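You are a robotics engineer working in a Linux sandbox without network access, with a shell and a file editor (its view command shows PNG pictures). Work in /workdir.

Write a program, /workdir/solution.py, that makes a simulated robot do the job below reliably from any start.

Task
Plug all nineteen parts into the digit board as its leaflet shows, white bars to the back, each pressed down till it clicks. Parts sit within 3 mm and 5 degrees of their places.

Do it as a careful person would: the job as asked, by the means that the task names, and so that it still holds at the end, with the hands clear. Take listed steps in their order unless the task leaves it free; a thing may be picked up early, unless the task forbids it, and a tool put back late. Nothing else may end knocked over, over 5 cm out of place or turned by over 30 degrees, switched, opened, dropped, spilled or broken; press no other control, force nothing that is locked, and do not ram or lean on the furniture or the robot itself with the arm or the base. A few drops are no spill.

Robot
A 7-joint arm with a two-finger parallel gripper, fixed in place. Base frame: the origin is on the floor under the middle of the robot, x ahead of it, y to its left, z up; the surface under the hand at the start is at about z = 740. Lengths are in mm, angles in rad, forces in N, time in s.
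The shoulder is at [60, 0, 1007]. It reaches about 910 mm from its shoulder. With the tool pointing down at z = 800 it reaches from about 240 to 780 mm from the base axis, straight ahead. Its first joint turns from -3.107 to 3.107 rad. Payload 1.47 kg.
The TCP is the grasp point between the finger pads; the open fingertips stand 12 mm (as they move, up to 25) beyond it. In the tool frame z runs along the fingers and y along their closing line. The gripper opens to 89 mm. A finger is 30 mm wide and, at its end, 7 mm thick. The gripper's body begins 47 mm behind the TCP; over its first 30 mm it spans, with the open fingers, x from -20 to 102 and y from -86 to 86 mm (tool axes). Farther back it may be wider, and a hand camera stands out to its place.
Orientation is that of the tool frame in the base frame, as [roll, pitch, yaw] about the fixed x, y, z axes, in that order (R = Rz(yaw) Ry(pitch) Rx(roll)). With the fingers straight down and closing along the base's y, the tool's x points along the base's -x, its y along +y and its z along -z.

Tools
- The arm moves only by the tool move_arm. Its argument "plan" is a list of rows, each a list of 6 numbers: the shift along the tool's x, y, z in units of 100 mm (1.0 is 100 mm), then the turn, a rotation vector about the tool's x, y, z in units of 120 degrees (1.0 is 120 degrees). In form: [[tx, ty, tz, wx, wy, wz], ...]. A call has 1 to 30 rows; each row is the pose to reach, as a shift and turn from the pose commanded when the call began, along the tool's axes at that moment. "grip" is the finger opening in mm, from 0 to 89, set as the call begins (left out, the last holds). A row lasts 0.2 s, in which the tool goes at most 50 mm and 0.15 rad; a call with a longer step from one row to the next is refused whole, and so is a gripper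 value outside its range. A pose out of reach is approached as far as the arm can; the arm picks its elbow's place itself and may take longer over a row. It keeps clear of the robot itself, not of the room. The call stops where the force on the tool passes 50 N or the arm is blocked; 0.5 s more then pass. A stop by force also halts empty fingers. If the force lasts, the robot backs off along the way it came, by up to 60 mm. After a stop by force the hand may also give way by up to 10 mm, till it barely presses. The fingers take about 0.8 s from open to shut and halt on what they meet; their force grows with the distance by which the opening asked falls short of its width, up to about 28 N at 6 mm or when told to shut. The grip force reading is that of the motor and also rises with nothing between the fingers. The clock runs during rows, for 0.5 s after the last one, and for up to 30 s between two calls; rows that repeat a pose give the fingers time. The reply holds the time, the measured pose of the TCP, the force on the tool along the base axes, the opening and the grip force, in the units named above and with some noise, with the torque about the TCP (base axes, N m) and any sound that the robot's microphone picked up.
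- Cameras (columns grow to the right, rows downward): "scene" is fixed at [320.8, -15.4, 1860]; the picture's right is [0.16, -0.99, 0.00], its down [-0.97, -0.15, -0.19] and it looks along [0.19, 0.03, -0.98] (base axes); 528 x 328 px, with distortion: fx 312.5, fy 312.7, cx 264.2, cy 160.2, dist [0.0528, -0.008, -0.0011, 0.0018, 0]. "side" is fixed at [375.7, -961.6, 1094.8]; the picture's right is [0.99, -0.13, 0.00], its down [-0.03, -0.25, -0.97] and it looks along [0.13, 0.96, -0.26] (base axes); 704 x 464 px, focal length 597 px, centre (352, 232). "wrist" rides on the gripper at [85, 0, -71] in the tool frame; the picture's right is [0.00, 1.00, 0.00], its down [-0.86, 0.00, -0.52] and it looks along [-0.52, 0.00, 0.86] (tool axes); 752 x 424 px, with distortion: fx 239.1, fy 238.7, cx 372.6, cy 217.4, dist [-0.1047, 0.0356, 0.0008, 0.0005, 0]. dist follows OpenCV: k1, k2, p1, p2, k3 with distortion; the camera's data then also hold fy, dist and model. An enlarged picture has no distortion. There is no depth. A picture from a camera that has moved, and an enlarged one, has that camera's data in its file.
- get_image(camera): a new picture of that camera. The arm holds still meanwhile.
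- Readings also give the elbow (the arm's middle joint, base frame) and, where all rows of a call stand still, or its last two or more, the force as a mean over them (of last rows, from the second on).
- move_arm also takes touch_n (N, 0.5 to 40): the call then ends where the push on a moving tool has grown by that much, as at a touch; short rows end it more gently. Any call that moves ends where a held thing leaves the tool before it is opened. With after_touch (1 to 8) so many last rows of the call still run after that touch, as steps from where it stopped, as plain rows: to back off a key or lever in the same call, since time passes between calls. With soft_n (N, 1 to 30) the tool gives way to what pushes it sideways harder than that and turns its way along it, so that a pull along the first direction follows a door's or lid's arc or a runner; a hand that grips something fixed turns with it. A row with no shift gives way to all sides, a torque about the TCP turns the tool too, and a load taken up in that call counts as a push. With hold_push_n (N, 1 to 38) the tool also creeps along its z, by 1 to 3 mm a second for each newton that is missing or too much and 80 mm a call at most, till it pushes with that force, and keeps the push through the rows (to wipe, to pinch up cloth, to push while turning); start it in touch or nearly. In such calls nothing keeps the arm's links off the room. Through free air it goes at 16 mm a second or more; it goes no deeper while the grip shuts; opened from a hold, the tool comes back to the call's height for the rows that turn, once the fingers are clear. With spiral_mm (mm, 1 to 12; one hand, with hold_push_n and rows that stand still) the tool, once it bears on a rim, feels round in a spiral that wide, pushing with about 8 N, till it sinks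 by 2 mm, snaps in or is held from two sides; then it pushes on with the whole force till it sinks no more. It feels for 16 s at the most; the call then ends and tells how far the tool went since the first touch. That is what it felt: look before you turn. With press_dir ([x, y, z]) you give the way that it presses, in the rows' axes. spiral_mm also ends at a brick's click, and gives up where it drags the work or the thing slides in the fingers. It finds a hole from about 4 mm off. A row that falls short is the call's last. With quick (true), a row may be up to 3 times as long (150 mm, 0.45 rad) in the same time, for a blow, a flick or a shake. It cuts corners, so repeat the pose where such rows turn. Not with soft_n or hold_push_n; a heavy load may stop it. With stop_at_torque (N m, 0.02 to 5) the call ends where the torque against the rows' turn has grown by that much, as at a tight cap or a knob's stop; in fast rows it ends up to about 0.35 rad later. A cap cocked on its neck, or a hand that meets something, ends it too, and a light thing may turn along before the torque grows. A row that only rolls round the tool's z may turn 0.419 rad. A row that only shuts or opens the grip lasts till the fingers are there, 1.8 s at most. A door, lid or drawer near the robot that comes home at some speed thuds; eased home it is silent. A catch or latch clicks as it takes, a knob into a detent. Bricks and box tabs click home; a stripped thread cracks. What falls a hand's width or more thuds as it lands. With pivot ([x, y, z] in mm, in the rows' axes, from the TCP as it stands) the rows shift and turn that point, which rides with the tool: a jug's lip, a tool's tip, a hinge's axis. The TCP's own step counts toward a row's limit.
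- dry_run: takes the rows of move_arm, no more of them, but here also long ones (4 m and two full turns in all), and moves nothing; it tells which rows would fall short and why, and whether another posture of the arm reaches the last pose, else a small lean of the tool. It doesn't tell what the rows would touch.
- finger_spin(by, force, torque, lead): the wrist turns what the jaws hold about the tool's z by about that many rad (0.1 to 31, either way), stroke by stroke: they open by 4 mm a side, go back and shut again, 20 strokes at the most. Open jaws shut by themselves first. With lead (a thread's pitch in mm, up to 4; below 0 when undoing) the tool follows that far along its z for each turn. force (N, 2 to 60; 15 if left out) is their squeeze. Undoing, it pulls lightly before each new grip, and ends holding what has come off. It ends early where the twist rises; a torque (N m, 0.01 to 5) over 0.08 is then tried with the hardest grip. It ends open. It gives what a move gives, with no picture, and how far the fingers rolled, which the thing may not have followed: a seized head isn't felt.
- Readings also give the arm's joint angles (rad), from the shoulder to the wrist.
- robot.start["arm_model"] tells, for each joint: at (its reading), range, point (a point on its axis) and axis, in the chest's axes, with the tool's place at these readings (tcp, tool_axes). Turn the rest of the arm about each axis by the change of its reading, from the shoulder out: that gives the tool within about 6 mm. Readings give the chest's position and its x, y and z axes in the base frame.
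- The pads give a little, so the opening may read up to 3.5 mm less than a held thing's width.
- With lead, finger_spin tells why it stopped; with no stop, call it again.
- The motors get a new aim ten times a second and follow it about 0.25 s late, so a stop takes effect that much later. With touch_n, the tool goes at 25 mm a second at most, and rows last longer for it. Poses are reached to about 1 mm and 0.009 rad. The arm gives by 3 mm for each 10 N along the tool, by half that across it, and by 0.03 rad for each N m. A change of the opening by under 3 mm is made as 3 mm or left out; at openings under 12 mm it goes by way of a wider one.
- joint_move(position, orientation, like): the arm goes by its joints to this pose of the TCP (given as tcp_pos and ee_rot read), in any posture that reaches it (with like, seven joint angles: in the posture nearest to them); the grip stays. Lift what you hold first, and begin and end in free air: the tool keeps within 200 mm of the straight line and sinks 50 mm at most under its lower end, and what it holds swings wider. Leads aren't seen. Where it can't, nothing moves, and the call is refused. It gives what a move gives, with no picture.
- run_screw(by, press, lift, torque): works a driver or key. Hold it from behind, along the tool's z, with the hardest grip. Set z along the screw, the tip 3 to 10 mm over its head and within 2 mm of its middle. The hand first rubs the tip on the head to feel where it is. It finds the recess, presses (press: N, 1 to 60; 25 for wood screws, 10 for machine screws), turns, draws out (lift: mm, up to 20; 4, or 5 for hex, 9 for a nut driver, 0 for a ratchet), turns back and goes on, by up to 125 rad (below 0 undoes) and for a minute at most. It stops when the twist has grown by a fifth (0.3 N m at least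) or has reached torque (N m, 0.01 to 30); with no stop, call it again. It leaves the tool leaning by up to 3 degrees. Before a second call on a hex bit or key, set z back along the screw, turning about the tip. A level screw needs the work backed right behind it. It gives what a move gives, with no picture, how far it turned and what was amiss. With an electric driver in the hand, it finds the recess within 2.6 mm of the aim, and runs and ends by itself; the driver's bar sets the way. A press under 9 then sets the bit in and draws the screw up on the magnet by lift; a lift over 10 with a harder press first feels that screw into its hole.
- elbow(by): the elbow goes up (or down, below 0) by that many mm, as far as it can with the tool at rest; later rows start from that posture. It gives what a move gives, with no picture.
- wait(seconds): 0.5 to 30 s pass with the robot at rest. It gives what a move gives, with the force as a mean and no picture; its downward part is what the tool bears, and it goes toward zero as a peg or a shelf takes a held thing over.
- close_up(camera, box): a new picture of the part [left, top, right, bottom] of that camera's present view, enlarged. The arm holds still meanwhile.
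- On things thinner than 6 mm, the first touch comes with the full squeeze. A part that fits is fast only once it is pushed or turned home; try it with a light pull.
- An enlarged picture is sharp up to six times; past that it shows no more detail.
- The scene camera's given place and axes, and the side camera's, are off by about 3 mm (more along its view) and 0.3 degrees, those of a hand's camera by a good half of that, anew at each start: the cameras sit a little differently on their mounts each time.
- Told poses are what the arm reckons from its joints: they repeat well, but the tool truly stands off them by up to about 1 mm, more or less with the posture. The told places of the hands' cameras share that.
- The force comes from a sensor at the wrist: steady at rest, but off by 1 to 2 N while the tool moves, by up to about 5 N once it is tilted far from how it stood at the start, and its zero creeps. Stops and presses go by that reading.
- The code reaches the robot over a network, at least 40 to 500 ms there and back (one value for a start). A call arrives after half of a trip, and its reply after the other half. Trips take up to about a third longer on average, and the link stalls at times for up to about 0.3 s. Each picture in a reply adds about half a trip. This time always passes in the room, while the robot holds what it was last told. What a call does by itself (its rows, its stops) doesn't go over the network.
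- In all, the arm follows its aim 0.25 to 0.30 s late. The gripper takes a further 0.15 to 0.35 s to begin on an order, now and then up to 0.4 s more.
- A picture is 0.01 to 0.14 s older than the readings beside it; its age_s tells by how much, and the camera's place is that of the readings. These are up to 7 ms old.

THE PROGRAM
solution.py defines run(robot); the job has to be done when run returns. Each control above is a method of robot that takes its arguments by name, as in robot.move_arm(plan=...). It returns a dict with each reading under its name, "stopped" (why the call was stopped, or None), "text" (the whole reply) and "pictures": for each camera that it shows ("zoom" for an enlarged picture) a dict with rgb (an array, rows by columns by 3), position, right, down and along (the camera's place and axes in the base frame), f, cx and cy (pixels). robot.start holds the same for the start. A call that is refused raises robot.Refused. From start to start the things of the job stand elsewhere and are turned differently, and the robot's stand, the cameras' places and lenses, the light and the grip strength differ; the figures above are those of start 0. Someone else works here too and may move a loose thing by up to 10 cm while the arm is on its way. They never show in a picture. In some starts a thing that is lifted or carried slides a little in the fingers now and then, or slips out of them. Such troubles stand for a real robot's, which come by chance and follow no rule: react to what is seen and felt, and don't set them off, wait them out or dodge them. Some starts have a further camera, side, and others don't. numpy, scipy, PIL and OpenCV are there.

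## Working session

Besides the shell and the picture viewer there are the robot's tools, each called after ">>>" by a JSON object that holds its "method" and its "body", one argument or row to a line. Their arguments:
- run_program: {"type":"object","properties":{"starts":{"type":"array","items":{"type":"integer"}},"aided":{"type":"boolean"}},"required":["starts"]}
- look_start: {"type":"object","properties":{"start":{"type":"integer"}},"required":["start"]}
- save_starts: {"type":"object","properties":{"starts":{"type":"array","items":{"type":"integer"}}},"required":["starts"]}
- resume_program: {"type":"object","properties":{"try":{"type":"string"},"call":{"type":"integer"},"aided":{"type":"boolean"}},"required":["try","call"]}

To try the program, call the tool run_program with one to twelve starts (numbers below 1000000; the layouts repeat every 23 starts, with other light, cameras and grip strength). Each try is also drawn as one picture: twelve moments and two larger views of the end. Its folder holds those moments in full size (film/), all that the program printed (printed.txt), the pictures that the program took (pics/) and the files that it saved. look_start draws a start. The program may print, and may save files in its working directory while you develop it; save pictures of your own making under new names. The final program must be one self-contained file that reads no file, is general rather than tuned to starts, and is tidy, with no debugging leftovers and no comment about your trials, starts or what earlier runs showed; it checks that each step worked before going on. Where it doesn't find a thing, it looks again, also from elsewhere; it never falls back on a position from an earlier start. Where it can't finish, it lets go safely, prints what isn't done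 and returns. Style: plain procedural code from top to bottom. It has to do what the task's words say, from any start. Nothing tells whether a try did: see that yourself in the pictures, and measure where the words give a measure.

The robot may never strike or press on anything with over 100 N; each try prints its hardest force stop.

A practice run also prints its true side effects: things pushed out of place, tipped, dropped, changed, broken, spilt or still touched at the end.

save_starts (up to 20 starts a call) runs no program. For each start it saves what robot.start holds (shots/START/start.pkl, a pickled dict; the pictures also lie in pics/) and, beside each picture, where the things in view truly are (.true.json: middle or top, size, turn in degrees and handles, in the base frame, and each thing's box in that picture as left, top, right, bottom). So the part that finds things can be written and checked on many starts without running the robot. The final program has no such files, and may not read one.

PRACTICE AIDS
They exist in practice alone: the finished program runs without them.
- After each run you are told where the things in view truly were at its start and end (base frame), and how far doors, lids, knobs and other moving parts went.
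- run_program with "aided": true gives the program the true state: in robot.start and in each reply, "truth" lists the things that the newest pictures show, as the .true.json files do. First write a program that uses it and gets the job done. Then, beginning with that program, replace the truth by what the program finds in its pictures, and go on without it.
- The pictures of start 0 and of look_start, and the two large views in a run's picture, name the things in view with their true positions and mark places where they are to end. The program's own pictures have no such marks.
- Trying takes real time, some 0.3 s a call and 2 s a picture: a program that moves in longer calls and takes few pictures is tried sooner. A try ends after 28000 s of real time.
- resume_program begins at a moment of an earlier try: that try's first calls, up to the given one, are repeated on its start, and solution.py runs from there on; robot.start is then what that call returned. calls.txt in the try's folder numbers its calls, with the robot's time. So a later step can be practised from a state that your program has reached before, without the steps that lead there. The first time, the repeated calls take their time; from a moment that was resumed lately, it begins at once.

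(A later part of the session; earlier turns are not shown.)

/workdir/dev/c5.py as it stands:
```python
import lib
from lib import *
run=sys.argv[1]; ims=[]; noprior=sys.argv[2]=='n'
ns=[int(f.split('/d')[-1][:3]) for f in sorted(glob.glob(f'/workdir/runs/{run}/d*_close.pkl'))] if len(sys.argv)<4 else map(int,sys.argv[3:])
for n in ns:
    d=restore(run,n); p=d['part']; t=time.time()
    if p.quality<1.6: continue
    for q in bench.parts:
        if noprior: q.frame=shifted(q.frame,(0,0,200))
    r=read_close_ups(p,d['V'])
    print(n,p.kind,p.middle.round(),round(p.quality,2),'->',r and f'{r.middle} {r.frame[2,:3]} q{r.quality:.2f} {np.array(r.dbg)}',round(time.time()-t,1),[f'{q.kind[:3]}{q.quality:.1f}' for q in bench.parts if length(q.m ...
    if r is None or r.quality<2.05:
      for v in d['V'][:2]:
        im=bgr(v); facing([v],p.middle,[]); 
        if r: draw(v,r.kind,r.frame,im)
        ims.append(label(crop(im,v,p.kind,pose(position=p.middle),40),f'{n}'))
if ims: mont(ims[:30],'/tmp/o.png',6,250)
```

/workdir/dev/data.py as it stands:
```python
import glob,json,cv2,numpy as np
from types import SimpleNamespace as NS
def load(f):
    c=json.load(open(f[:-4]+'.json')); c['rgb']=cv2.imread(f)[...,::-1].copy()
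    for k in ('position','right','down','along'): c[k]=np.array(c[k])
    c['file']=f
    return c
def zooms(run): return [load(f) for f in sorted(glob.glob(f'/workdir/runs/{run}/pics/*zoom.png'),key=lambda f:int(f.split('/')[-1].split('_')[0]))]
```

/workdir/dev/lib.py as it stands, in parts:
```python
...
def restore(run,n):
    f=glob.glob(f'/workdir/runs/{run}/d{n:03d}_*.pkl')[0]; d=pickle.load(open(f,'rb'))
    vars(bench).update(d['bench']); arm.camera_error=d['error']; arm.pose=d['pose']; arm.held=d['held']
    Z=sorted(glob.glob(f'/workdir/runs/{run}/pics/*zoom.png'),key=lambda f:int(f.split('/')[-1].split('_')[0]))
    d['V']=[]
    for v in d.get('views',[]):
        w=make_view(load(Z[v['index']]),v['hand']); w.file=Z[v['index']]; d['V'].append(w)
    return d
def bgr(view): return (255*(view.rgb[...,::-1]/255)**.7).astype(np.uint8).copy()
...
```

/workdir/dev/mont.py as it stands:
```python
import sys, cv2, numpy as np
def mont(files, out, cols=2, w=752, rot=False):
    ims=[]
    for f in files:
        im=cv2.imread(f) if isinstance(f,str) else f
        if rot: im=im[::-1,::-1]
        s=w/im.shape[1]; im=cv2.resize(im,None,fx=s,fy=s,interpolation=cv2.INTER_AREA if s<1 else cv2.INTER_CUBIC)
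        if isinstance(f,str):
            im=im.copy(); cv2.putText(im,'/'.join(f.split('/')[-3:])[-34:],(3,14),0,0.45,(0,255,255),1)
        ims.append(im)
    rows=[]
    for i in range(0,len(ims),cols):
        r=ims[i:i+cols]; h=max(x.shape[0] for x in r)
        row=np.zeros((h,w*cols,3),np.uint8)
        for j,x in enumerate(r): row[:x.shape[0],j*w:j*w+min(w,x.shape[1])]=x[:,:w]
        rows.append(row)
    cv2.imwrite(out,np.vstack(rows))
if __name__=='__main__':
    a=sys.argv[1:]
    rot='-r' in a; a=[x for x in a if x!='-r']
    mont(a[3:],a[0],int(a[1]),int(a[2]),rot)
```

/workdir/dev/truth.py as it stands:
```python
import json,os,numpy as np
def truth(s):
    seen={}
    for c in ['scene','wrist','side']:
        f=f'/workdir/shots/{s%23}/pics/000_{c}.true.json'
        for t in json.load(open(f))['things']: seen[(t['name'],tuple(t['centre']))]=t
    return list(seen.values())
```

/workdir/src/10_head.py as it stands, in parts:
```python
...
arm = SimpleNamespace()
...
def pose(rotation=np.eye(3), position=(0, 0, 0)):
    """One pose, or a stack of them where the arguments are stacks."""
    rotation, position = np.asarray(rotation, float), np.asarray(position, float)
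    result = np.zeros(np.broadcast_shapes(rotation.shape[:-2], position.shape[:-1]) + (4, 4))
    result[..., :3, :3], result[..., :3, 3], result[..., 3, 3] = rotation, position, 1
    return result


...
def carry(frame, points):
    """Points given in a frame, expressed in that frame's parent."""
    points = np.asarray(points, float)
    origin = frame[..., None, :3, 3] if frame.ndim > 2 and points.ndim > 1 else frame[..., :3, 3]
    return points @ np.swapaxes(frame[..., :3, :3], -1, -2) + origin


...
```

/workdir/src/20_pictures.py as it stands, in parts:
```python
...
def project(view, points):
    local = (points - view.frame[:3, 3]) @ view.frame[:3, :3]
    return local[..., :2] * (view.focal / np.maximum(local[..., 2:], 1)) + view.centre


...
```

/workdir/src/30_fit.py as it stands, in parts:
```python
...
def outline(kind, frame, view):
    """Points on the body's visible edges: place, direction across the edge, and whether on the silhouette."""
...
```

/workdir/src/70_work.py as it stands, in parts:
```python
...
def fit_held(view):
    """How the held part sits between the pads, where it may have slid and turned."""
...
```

View /tmp/o.png

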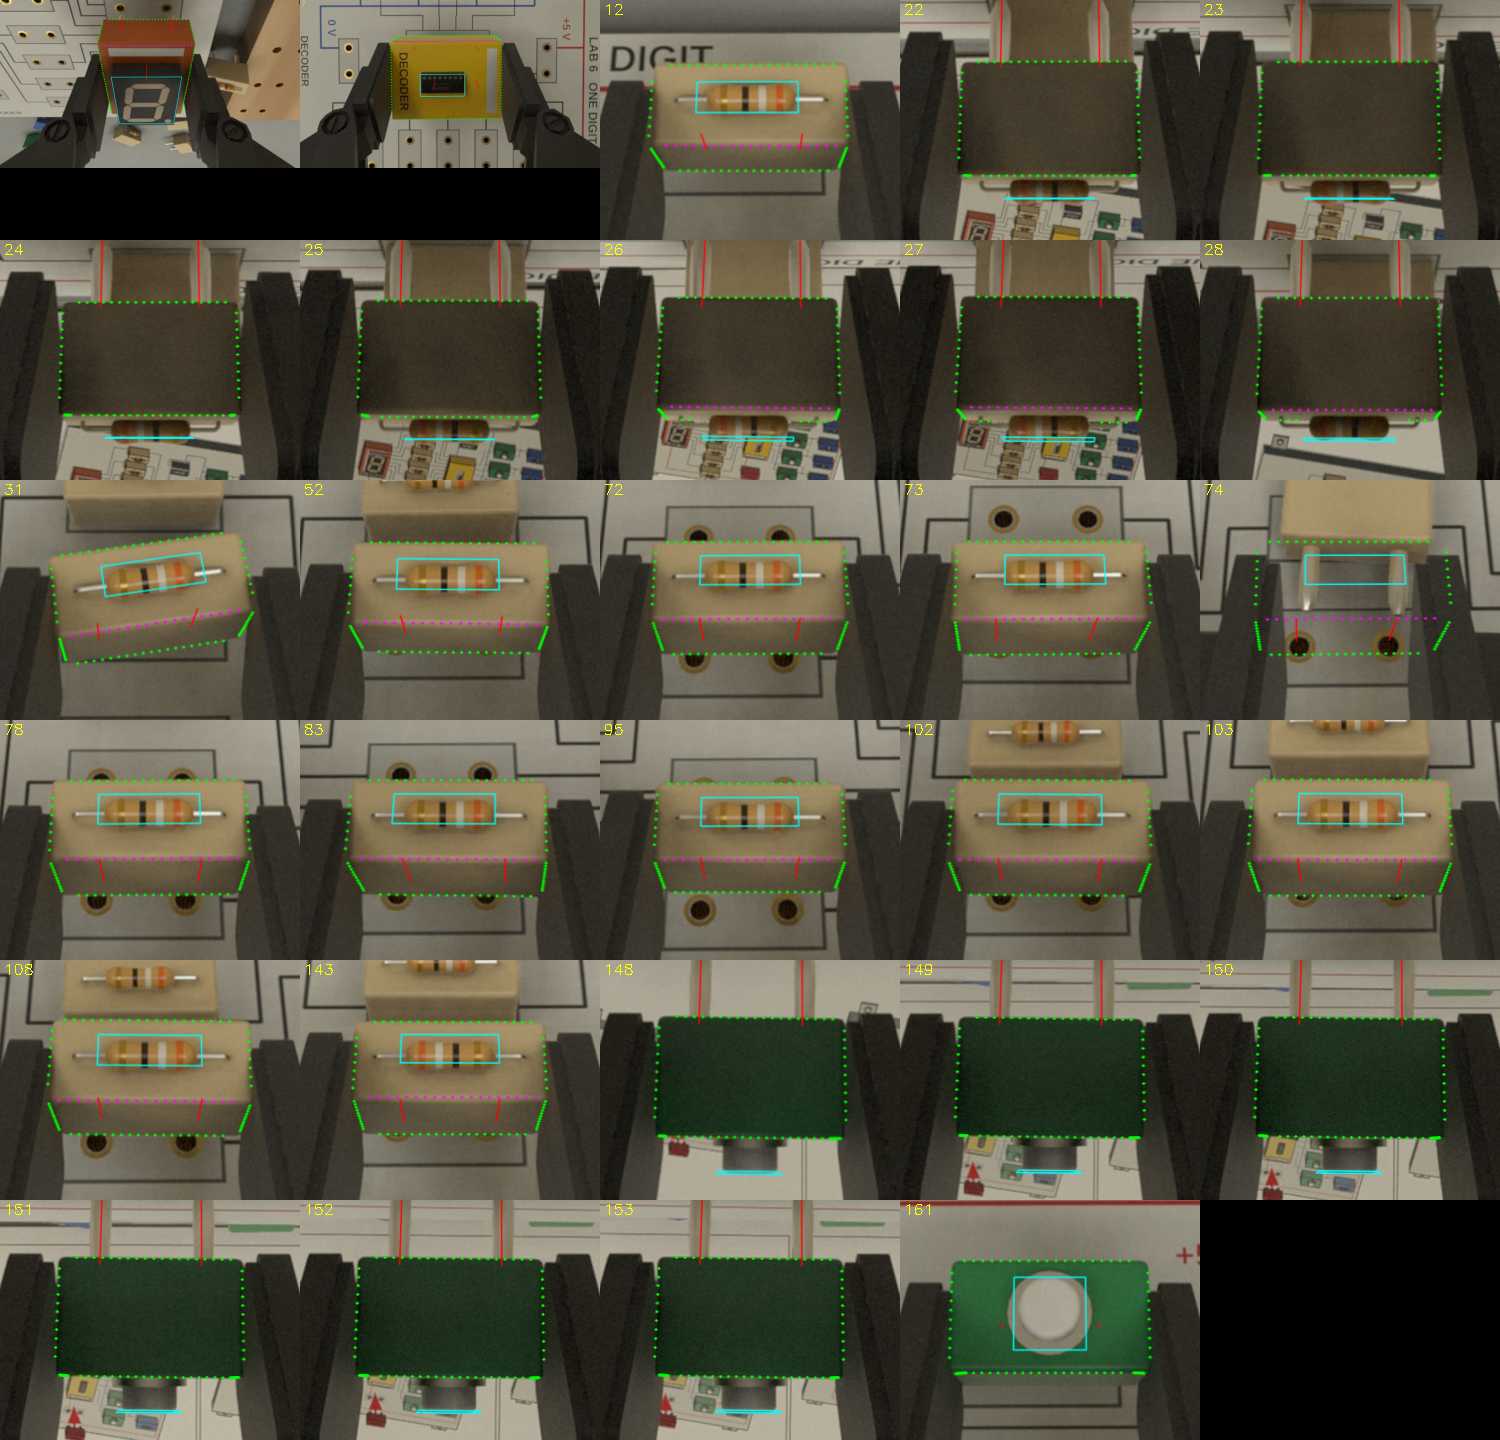

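```bash
cd /workdir && cat > dev/h3.py <<'EOF'
from lib import *
ims=[]
for n in (12,72,161,151):
    d=restore('016_start0',n); v=d['V'][0]; h=arm.held; h.frame=d['old']; h.frame=fit_held(v); f=arm.pose@h.frame
    im=bgr(v); c=project(v,carry(f,[0,0,14.])); o=(c-(130,85)).astype(int); im=cv2.resize(im[o[1]:o[1]+170,o[0]:o[0]+260],None,fx=3,fy=3,interpolation=cv2.INTER_CUBIC)
    pts,ac,outer=outline(h.kind,f,v)
    for p in project(v,carry(f,pts))[::2]: cv2.circle(im,tuple((((p-o)*3+1)*16).round().astype(int)),16,(0,255,0),-1,cv2.LINE_AA,4)
    ims.append(im)
mont(ims,'/tmp/o.png',2,780)
EOF
OMP_NUM_THREADS=1 python3 dev/h3.py
```

```text
(no output)
```

View /tmp/o.png

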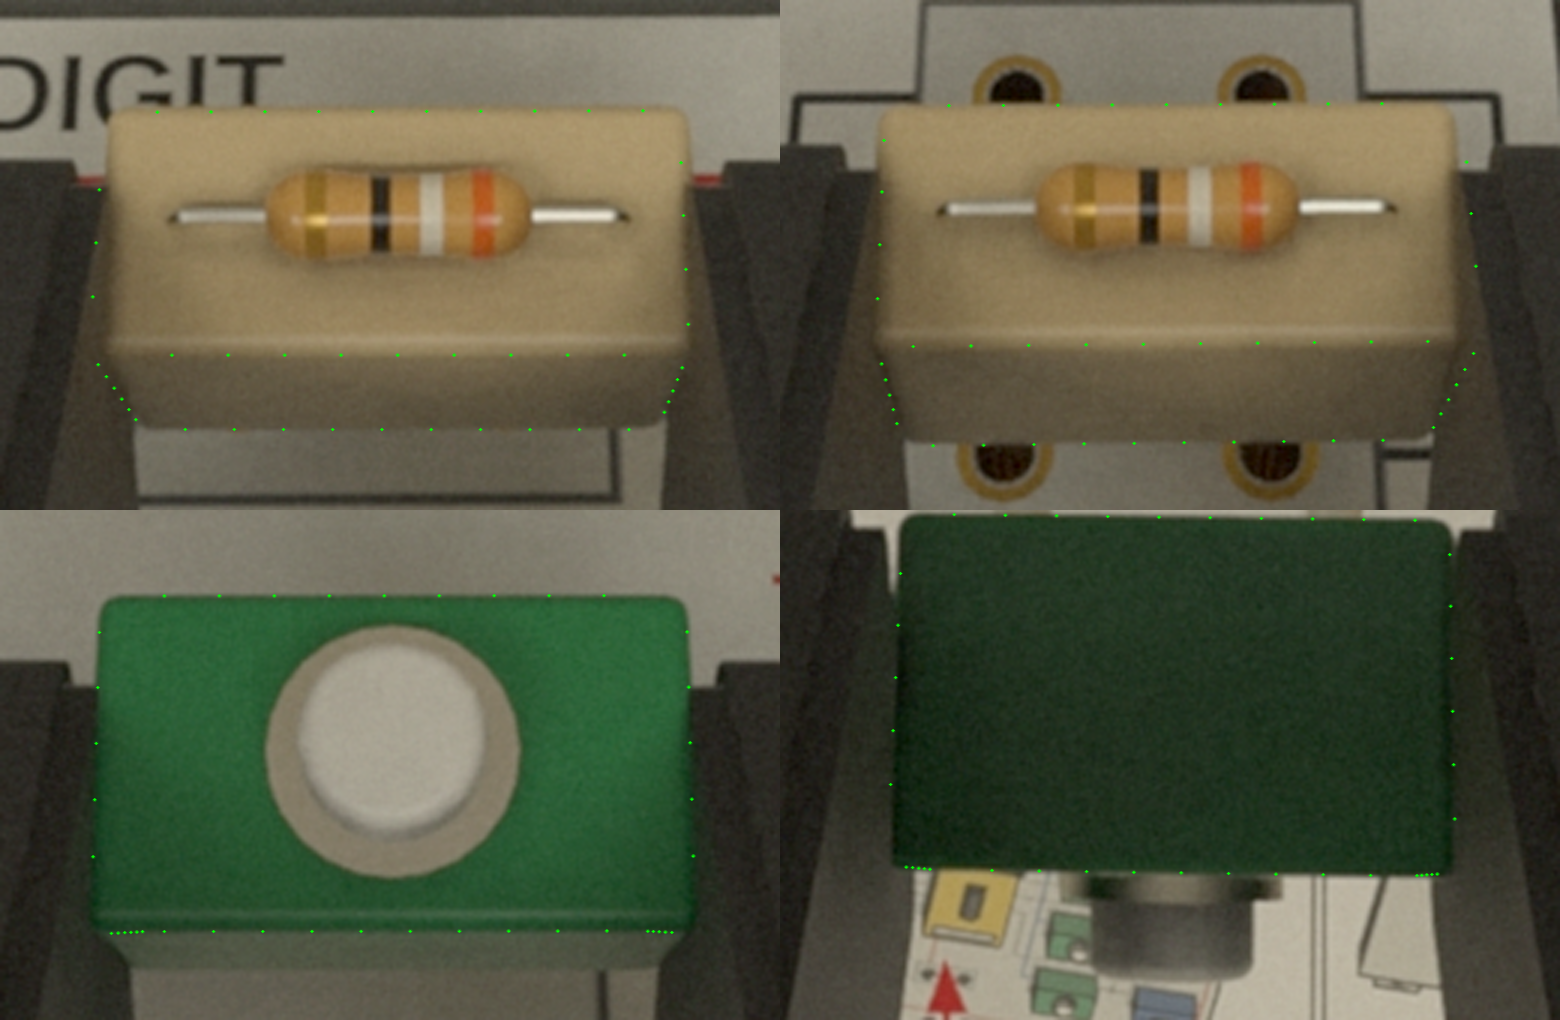

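```bash
cd /workdir && OMP_NUM_THREADS=1 python3 dev/c5.py 016_start0 n 34 41 45 48 116 2 76
```

```text
34 beige [621. -43. 781.] 1.74 -> [619.57 -43.27 778.84] [-0.12 -0.86 -0.5 ] q1.12 [0.77 0.49 0.11 4.33] 0.9 ['bei1.1']
41 beige [620. -44. 782.] 1.72 -> [619.67 -43.7  783.28] [ 0.18 -0.28  0.94] q1.45 [0.88 0.79 0.34 6.55] 0.9 ['bei1.3']
45 beige [620. -43. 782.] 1.7 -> [622.45 -43.49 783.57] [ 0.95 -0.3   0.1 ] q1.17 [ 0.73  0.6  -0.37  0.24] 0.9 ['bei1.3']
116 beige [ 548. -173.  767.] 1.68 -> [ 547.49 -172.87  764.93] [-0.01  0.26  0.97] q1.95 [0.83 0.92 0.5  0.87] 0.8 []
2 display [ 650. -379.  763.] 2.12 -> [ 650.28 -378.79  762.25] [-0.04 -0.    1.  ] q2.05 [0.75 0.93 0.93 1.88] 1.2 []
76 beige [617. -41. 771.] 2.1 -> [617.96 -41.22 770.81] [1.   0.   0.05] q2.02 [0.94 0.84 0.63 0.33] 1.2 ['bei1.4']
```

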